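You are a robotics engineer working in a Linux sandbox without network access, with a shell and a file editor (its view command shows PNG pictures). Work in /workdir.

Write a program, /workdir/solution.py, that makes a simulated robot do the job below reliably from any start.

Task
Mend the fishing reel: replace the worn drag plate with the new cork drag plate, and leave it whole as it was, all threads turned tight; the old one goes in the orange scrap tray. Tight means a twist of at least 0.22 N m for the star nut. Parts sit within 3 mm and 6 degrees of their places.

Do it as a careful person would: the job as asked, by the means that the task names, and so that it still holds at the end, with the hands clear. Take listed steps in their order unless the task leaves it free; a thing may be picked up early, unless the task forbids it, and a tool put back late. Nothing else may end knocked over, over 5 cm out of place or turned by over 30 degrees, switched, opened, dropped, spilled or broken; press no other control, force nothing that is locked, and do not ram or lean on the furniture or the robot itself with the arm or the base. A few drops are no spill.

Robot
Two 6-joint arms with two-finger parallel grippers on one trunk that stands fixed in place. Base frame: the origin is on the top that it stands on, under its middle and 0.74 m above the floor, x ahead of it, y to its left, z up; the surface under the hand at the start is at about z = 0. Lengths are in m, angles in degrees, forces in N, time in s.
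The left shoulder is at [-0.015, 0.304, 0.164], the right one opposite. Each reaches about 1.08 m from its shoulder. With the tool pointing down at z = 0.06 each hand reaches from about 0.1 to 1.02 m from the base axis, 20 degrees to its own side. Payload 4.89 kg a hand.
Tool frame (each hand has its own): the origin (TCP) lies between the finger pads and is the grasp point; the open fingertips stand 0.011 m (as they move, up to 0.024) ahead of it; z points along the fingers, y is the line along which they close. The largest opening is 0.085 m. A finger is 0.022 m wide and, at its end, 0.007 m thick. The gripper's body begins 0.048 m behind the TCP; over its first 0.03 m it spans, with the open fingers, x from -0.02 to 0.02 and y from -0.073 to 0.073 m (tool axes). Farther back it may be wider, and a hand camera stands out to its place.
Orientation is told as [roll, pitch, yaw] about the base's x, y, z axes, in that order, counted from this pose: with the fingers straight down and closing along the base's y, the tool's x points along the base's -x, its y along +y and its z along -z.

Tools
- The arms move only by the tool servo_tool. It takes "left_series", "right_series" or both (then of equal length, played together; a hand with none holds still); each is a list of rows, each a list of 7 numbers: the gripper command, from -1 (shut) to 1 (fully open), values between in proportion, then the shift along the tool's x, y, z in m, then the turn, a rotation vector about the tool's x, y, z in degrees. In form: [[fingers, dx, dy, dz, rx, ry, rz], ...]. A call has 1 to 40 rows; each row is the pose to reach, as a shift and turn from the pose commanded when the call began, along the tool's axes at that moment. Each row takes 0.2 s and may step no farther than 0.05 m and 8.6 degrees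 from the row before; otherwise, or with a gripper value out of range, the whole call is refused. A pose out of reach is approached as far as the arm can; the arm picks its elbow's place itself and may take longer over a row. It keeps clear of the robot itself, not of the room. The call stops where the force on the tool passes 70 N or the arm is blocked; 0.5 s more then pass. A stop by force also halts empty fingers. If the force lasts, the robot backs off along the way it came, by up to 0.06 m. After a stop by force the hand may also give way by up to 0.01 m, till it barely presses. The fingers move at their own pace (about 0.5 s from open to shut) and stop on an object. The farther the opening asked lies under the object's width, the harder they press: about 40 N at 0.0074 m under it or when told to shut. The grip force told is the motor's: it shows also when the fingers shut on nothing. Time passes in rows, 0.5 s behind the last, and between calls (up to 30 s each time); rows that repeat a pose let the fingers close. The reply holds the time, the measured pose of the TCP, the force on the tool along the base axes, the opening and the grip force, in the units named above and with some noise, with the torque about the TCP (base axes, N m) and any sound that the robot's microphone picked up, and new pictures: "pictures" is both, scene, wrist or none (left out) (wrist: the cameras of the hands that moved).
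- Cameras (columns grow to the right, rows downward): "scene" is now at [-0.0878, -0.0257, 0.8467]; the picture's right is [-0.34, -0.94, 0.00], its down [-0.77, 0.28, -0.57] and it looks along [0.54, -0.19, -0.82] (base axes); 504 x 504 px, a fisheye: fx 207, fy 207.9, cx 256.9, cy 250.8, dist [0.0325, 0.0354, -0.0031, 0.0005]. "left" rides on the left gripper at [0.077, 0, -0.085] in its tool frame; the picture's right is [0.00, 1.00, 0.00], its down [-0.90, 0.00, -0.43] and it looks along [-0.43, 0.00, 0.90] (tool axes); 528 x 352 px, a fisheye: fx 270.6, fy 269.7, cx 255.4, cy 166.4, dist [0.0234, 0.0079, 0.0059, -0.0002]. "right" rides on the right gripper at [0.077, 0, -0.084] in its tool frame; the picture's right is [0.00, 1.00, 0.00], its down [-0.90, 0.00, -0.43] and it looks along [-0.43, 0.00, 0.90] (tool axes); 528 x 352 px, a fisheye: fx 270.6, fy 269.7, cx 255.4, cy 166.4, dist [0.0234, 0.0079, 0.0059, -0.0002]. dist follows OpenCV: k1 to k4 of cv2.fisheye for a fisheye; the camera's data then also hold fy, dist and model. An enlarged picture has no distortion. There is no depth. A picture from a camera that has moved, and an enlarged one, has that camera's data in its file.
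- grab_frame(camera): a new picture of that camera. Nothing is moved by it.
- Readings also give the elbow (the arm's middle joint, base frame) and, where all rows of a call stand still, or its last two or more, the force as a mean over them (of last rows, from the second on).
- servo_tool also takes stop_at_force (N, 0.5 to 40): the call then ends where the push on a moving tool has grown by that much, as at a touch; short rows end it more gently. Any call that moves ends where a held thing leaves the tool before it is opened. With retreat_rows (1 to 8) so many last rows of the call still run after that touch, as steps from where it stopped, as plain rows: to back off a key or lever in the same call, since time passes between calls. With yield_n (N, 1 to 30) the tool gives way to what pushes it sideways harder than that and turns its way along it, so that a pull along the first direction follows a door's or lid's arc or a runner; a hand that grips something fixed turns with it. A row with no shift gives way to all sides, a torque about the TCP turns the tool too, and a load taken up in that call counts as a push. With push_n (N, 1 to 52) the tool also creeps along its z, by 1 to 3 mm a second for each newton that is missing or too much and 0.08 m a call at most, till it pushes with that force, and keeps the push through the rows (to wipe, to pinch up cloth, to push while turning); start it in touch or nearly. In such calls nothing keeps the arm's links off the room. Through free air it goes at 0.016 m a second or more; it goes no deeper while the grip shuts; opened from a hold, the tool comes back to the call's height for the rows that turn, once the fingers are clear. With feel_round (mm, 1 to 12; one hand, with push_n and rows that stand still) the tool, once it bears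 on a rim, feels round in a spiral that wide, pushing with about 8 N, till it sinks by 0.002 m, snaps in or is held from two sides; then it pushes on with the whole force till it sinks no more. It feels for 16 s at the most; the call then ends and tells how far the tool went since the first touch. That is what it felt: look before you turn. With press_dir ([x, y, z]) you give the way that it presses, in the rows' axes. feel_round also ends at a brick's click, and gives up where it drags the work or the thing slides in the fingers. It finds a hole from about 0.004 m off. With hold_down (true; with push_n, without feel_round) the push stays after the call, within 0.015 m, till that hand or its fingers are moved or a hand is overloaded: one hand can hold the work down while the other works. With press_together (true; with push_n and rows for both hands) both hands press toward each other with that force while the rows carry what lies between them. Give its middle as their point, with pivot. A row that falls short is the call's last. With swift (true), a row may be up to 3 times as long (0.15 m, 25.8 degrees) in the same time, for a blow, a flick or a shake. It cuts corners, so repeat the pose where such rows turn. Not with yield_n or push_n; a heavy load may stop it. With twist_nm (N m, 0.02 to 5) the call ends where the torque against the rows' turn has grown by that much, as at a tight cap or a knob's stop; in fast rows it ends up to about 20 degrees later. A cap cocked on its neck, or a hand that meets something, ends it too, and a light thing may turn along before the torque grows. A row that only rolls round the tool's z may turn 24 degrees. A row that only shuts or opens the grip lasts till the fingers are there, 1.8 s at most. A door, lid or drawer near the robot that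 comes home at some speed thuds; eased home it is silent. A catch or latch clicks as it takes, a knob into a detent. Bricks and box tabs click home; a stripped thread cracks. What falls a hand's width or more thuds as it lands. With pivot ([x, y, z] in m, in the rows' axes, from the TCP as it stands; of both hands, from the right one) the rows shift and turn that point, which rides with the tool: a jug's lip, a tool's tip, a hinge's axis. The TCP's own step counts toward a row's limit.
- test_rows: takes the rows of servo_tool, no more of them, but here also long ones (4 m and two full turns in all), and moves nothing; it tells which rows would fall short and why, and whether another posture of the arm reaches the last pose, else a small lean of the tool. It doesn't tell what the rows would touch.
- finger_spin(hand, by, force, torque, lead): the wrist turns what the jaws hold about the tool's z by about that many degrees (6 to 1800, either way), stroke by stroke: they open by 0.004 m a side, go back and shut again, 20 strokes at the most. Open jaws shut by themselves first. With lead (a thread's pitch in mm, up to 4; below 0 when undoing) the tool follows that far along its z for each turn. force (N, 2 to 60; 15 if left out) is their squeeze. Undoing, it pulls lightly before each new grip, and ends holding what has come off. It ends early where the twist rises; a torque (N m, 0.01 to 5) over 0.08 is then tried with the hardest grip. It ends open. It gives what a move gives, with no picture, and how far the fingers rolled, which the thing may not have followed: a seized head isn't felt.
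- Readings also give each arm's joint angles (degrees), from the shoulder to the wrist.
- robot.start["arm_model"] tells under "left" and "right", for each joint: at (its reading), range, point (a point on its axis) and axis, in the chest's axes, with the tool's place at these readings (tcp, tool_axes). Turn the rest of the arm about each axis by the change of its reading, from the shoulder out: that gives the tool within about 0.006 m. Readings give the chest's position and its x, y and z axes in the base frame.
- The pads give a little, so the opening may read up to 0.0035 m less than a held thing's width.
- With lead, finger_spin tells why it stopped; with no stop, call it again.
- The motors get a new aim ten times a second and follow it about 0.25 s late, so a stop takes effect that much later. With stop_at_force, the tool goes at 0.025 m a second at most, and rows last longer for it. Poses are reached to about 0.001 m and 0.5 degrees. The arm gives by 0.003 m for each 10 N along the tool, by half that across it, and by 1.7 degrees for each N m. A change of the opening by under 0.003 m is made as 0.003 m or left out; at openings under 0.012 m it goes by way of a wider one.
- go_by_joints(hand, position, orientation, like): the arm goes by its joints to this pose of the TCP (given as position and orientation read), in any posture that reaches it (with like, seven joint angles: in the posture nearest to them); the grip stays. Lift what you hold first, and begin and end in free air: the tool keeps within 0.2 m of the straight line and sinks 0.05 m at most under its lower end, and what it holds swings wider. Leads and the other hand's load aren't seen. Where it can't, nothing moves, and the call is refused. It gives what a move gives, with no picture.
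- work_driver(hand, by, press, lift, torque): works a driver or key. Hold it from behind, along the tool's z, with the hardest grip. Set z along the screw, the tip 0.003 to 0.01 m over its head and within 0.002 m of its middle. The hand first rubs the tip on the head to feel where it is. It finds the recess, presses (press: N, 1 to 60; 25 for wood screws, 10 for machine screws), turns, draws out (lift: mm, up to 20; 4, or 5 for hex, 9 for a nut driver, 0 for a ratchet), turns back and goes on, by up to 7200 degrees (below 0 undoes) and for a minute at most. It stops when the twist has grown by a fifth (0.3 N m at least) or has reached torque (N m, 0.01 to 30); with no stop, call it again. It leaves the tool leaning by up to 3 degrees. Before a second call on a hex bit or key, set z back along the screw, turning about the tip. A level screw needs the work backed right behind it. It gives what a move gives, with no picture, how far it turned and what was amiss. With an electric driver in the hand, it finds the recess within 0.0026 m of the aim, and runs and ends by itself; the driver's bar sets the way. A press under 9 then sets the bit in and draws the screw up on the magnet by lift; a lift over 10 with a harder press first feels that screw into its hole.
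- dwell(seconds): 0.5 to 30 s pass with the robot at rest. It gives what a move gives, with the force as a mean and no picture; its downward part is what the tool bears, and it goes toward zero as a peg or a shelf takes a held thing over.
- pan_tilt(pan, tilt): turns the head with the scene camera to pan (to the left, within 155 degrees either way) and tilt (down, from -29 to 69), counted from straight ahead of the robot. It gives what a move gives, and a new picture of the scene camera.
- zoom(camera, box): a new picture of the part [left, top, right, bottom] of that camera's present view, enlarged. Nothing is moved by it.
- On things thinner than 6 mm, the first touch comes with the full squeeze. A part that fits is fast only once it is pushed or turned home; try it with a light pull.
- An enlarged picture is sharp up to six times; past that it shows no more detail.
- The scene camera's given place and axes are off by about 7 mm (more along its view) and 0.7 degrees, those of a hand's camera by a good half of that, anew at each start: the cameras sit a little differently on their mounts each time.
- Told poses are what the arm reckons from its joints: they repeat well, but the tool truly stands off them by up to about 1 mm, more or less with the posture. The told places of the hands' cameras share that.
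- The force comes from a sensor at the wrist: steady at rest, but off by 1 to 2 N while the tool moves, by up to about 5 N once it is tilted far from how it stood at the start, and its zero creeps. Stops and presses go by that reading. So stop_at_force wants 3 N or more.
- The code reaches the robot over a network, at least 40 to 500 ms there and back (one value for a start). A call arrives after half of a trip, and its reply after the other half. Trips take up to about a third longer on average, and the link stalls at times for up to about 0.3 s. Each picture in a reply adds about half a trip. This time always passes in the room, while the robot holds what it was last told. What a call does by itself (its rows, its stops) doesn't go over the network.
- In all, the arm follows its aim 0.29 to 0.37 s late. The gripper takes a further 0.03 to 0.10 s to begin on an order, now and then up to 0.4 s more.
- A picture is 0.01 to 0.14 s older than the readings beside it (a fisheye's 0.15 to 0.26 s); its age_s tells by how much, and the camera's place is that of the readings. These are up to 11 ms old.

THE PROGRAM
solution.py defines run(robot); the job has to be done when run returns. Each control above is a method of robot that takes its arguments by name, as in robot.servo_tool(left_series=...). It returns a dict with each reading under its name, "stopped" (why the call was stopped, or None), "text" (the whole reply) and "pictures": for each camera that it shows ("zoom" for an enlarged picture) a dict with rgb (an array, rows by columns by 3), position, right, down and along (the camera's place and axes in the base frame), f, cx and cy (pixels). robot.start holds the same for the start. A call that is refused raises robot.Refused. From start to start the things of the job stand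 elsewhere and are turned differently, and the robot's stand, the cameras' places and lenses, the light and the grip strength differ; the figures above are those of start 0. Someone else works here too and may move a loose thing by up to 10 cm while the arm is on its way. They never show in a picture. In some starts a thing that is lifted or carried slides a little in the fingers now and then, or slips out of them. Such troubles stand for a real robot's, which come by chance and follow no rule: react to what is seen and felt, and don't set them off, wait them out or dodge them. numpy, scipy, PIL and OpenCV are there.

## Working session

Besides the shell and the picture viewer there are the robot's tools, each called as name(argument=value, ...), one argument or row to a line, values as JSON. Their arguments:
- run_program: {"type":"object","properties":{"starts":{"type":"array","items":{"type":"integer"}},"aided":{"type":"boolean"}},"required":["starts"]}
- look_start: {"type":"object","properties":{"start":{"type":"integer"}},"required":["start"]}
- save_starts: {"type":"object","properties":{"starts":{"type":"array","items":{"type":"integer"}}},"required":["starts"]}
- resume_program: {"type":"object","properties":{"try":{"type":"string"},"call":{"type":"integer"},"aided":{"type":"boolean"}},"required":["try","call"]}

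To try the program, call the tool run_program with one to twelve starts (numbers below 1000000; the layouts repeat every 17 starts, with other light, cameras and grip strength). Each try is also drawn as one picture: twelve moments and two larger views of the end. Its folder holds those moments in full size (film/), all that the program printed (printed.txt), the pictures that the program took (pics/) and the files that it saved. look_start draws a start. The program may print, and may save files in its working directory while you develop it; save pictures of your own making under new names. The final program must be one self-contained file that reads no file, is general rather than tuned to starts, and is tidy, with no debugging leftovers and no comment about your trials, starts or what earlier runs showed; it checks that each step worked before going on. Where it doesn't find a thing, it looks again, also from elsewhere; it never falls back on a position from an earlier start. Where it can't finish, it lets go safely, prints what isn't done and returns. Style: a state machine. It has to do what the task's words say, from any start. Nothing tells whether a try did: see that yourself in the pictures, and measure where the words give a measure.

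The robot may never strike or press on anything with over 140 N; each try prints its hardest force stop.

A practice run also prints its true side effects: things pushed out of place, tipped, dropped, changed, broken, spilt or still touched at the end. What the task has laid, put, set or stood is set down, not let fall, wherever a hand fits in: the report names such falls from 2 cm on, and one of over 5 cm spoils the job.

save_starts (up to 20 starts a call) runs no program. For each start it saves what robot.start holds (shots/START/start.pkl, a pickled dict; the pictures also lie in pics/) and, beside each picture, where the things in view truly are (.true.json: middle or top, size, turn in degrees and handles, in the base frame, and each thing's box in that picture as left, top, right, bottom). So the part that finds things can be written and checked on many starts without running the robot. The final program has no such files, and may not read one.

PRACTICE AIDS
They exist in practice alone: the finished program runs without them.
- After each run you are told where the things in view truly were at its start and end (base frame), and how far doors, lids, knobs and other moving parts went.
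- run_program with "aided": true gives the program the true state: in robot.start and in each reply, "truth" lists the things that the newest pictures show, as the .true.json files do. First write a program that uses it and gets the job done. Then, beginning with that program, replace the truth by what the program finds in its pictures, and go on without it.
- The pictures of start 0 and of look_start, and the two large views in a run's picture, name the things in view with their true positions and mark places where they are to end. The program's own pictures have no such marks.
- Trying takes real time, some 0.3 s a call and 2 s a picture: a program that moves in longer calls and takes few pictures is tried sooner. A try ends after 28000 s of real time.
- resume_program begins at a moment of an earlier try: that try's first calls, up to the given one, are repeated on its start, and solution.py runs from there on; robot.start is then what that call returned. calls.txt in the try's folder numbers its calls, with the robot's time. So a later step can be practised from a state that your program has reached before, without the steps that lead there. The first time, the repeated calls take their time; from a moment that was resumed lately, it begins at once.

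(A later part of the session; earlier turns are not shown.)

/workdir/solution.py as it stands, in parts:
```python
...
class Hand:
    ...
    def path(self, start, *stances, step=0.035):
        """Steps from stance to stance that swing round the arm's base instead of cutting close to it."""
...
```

View /workdir/pics/rec0.png

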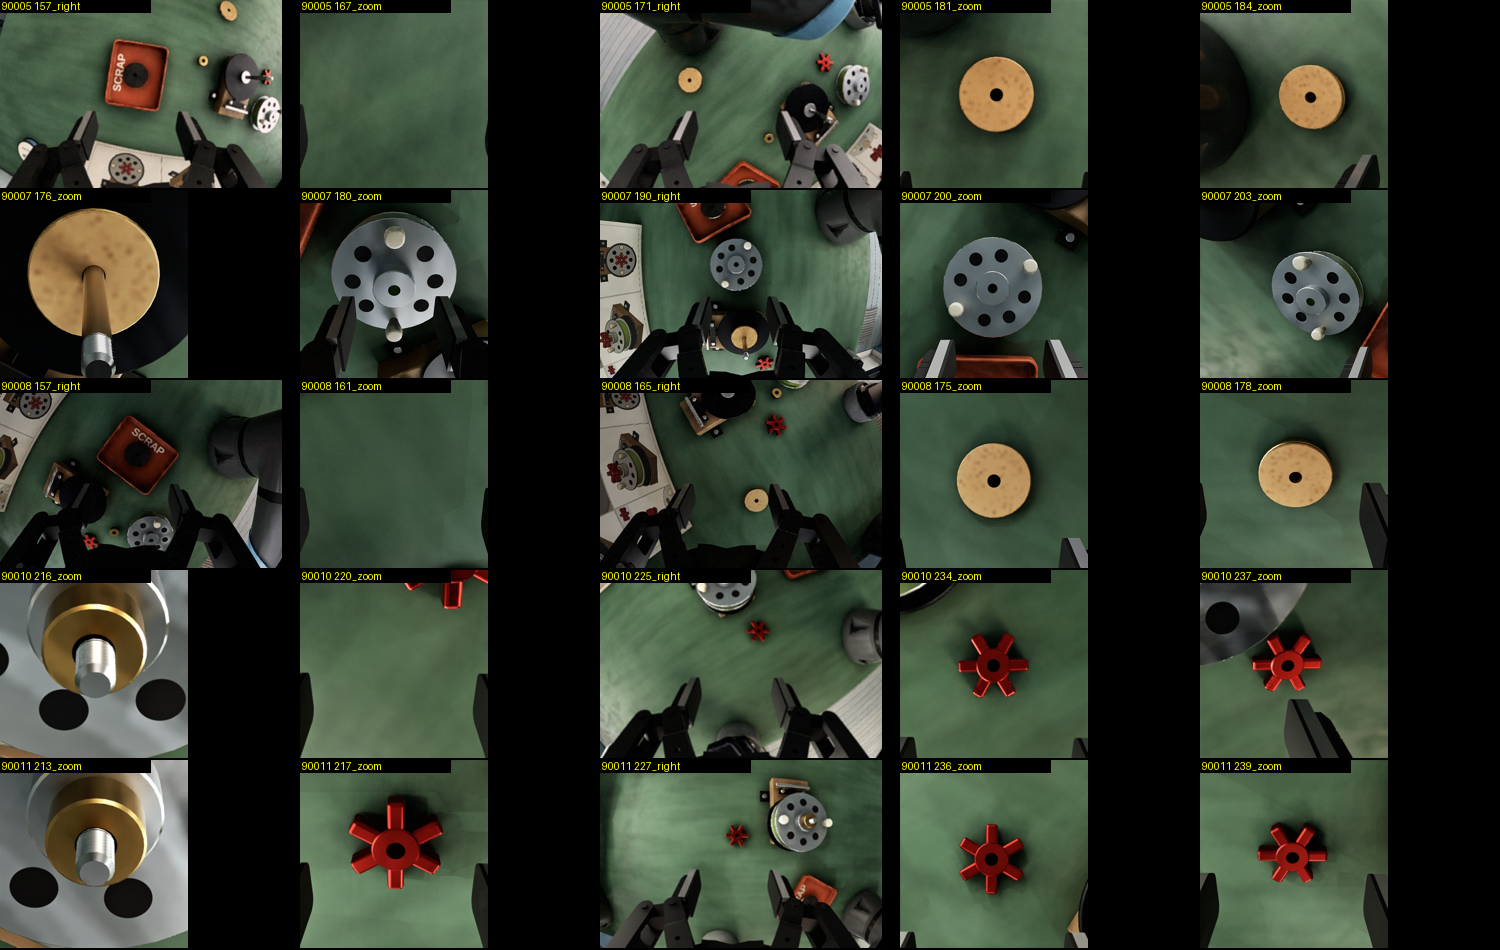

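View /workdir/pics/rec1.png

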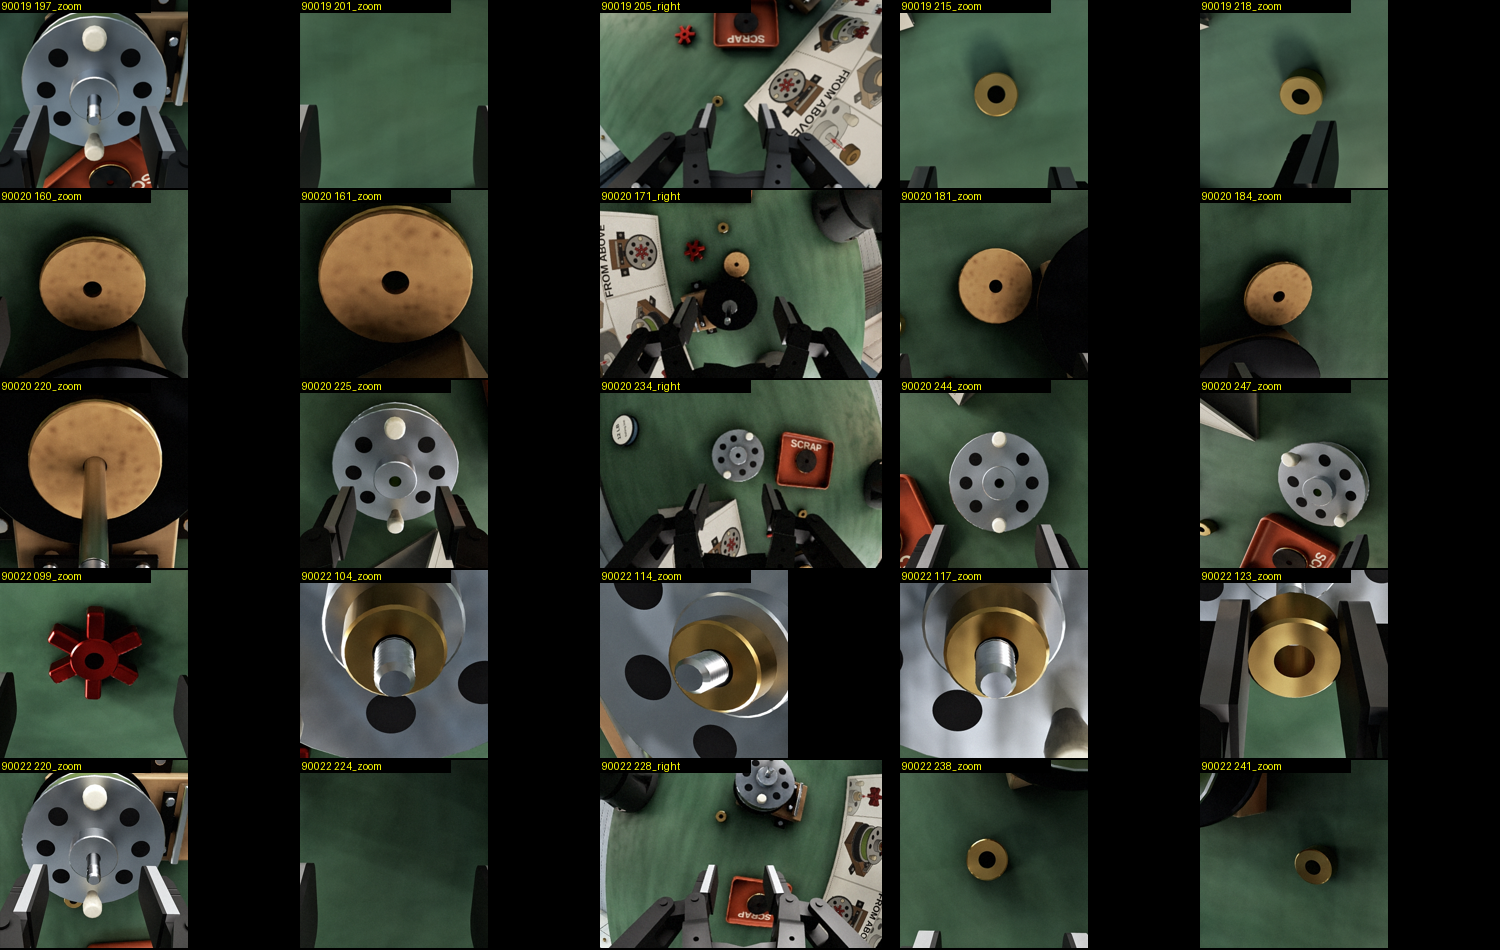

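```bash
cd /workdir && python - <<'E'
from PIL import Image, ImageDraw
import glob,os
def between(d,a,b):
    return [os.path.basename(p)[:-4] for p in sorted(glob.glob(f'runs/{d}/pics/*.png')) if a<=int(os.path.basename(p)[:3])<=b]
rows=[('048_start90007',['207_zoom','211_zoom','216_zoom','219_zoom','223_zoom','227_zoom','231_zoom'])]
for d in ('048_start90003','048_start90013','049_start90016'):
    rows.append((d,between(d,203,240)[:7]))
for d in ('048_start90013','049_start90018','049_start90026'):
    rows.append((d,between(d,156,185)[:7]))
W,H=190,170
im=Image.new('RGB',(7*W,len(rows)*H)); dr=ImageDraw.Draw(im)
for r,(d,ps) in enumerate(rows):
    for c,p in enumerate(ps):
        a=Image.open(f'runs/{d}/pics/{p}.png').convert('RGB'); a.thumbnail((W-2,H-2))
        im.paste(a,(c*W,r*H)); dr.rectangle([c*W,r*H,c*W+110,r*H+12],fill='black'); dr.text((c*W+2,r*H),d[9:]+' '+p,fill='yellow')
im.save('pics/rec2.png')
E
sed -n 172,196p runs/048_start90007/calls.txt | tr '\n' ';'; cmp solution.py runs/049_start90015/solution.py && echo same; grep -n "open(\|import \|truth" solution.py
```

```text
172 275.0 s test_rows;173 276.7 s servo_tool;174 276.7 s zoom;175 300.8 s zoom;176 301.0 s test_rows;177 305.7 s servo_tool;178 305.8 s zoom;179 306.8 s go_by_joints;180 309.3 s servo_tool;181 311.1 s servo_tool;182 313.6 s servo_tool;183 313.7 s zoom;184 313.9 s test_rows;185 316.4 s servo_tool;186 316.5 s zoom;187 317.5 s go_by_joints;188 319.7 s servo_tool;189 319.8 s zoom;190 323.8 s servo_tool;191 324.9 s servo_tool;192 326.0 s servo_tool;193 326.1 s zoom;194 327.4 s servo_tool;195 327.5 s test_rows;196 330.6 s servo_tool;same
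6:from dataclasses import dataclass, replace
7:from functools import cached_property
8:from itertools import product
10:import cv2
11:import numpy as np
12:from scipy.optimize import least_squares
13:from scipy.spatial.transform import Rotation
```

View /workdir/pics/rec2.png

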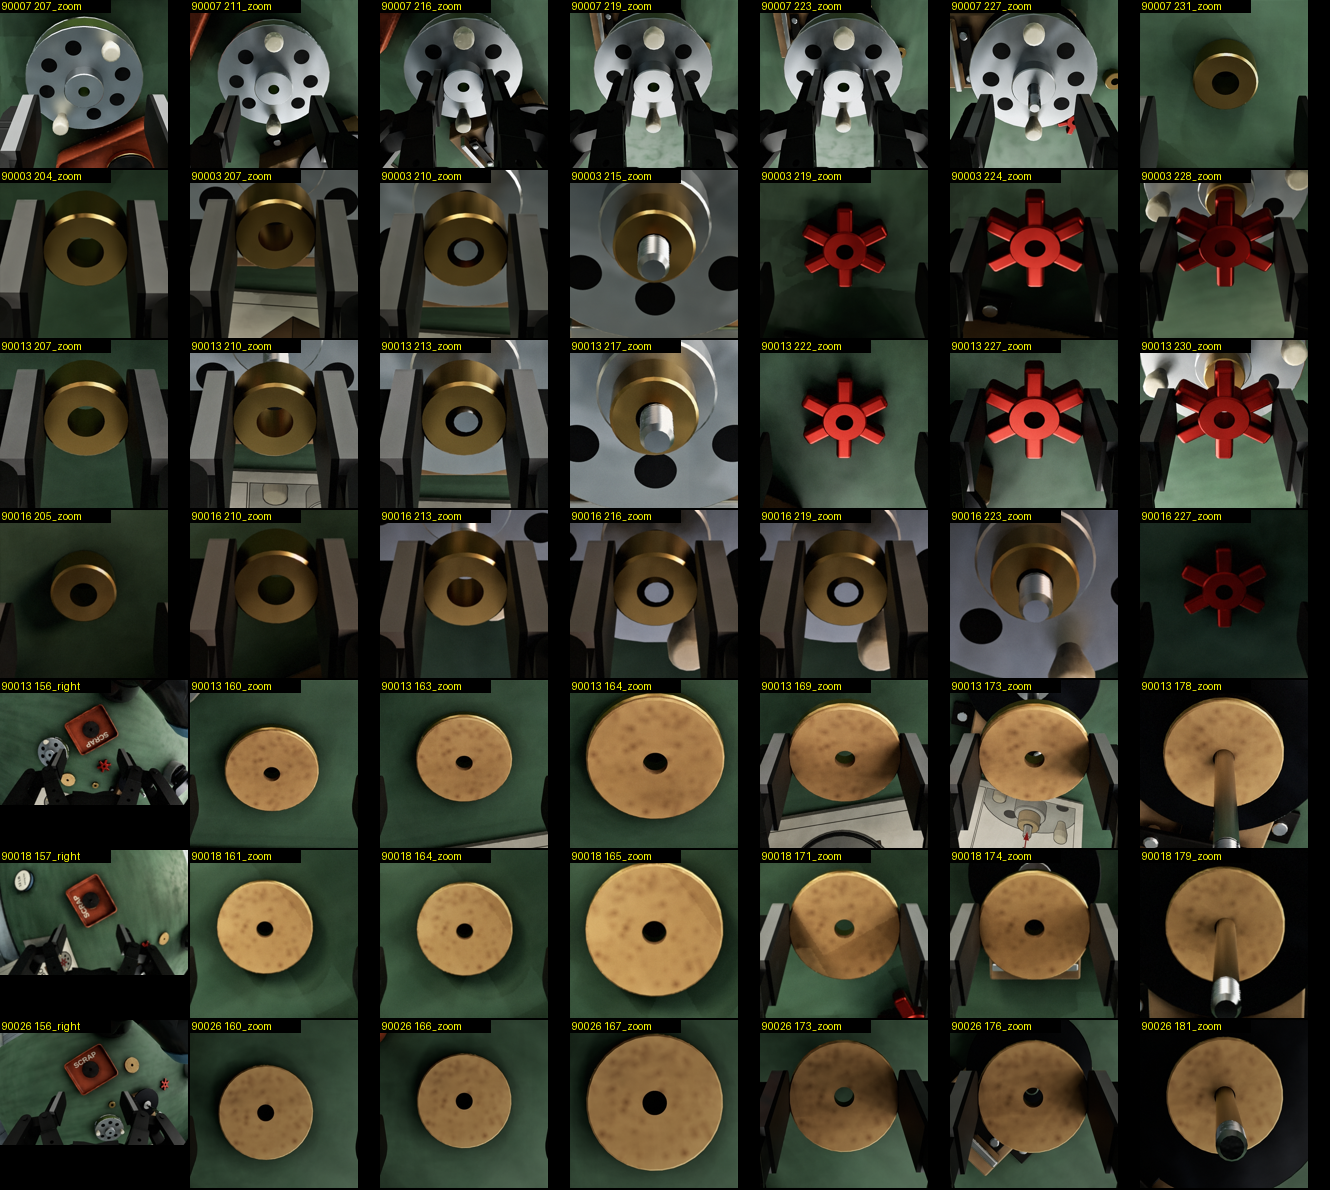

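View /workdir/runs/049_start90020/film.png

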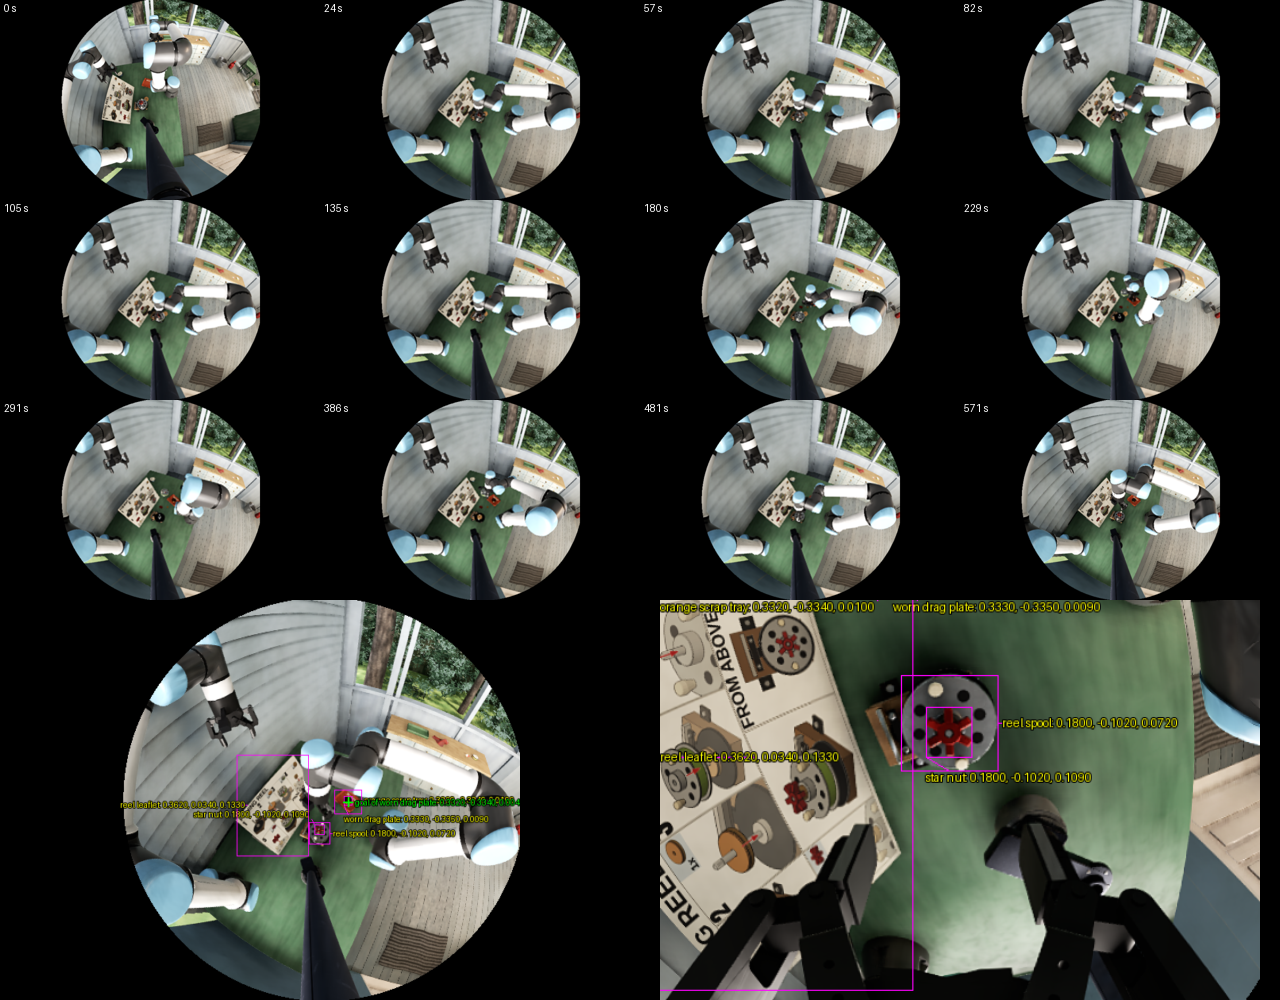

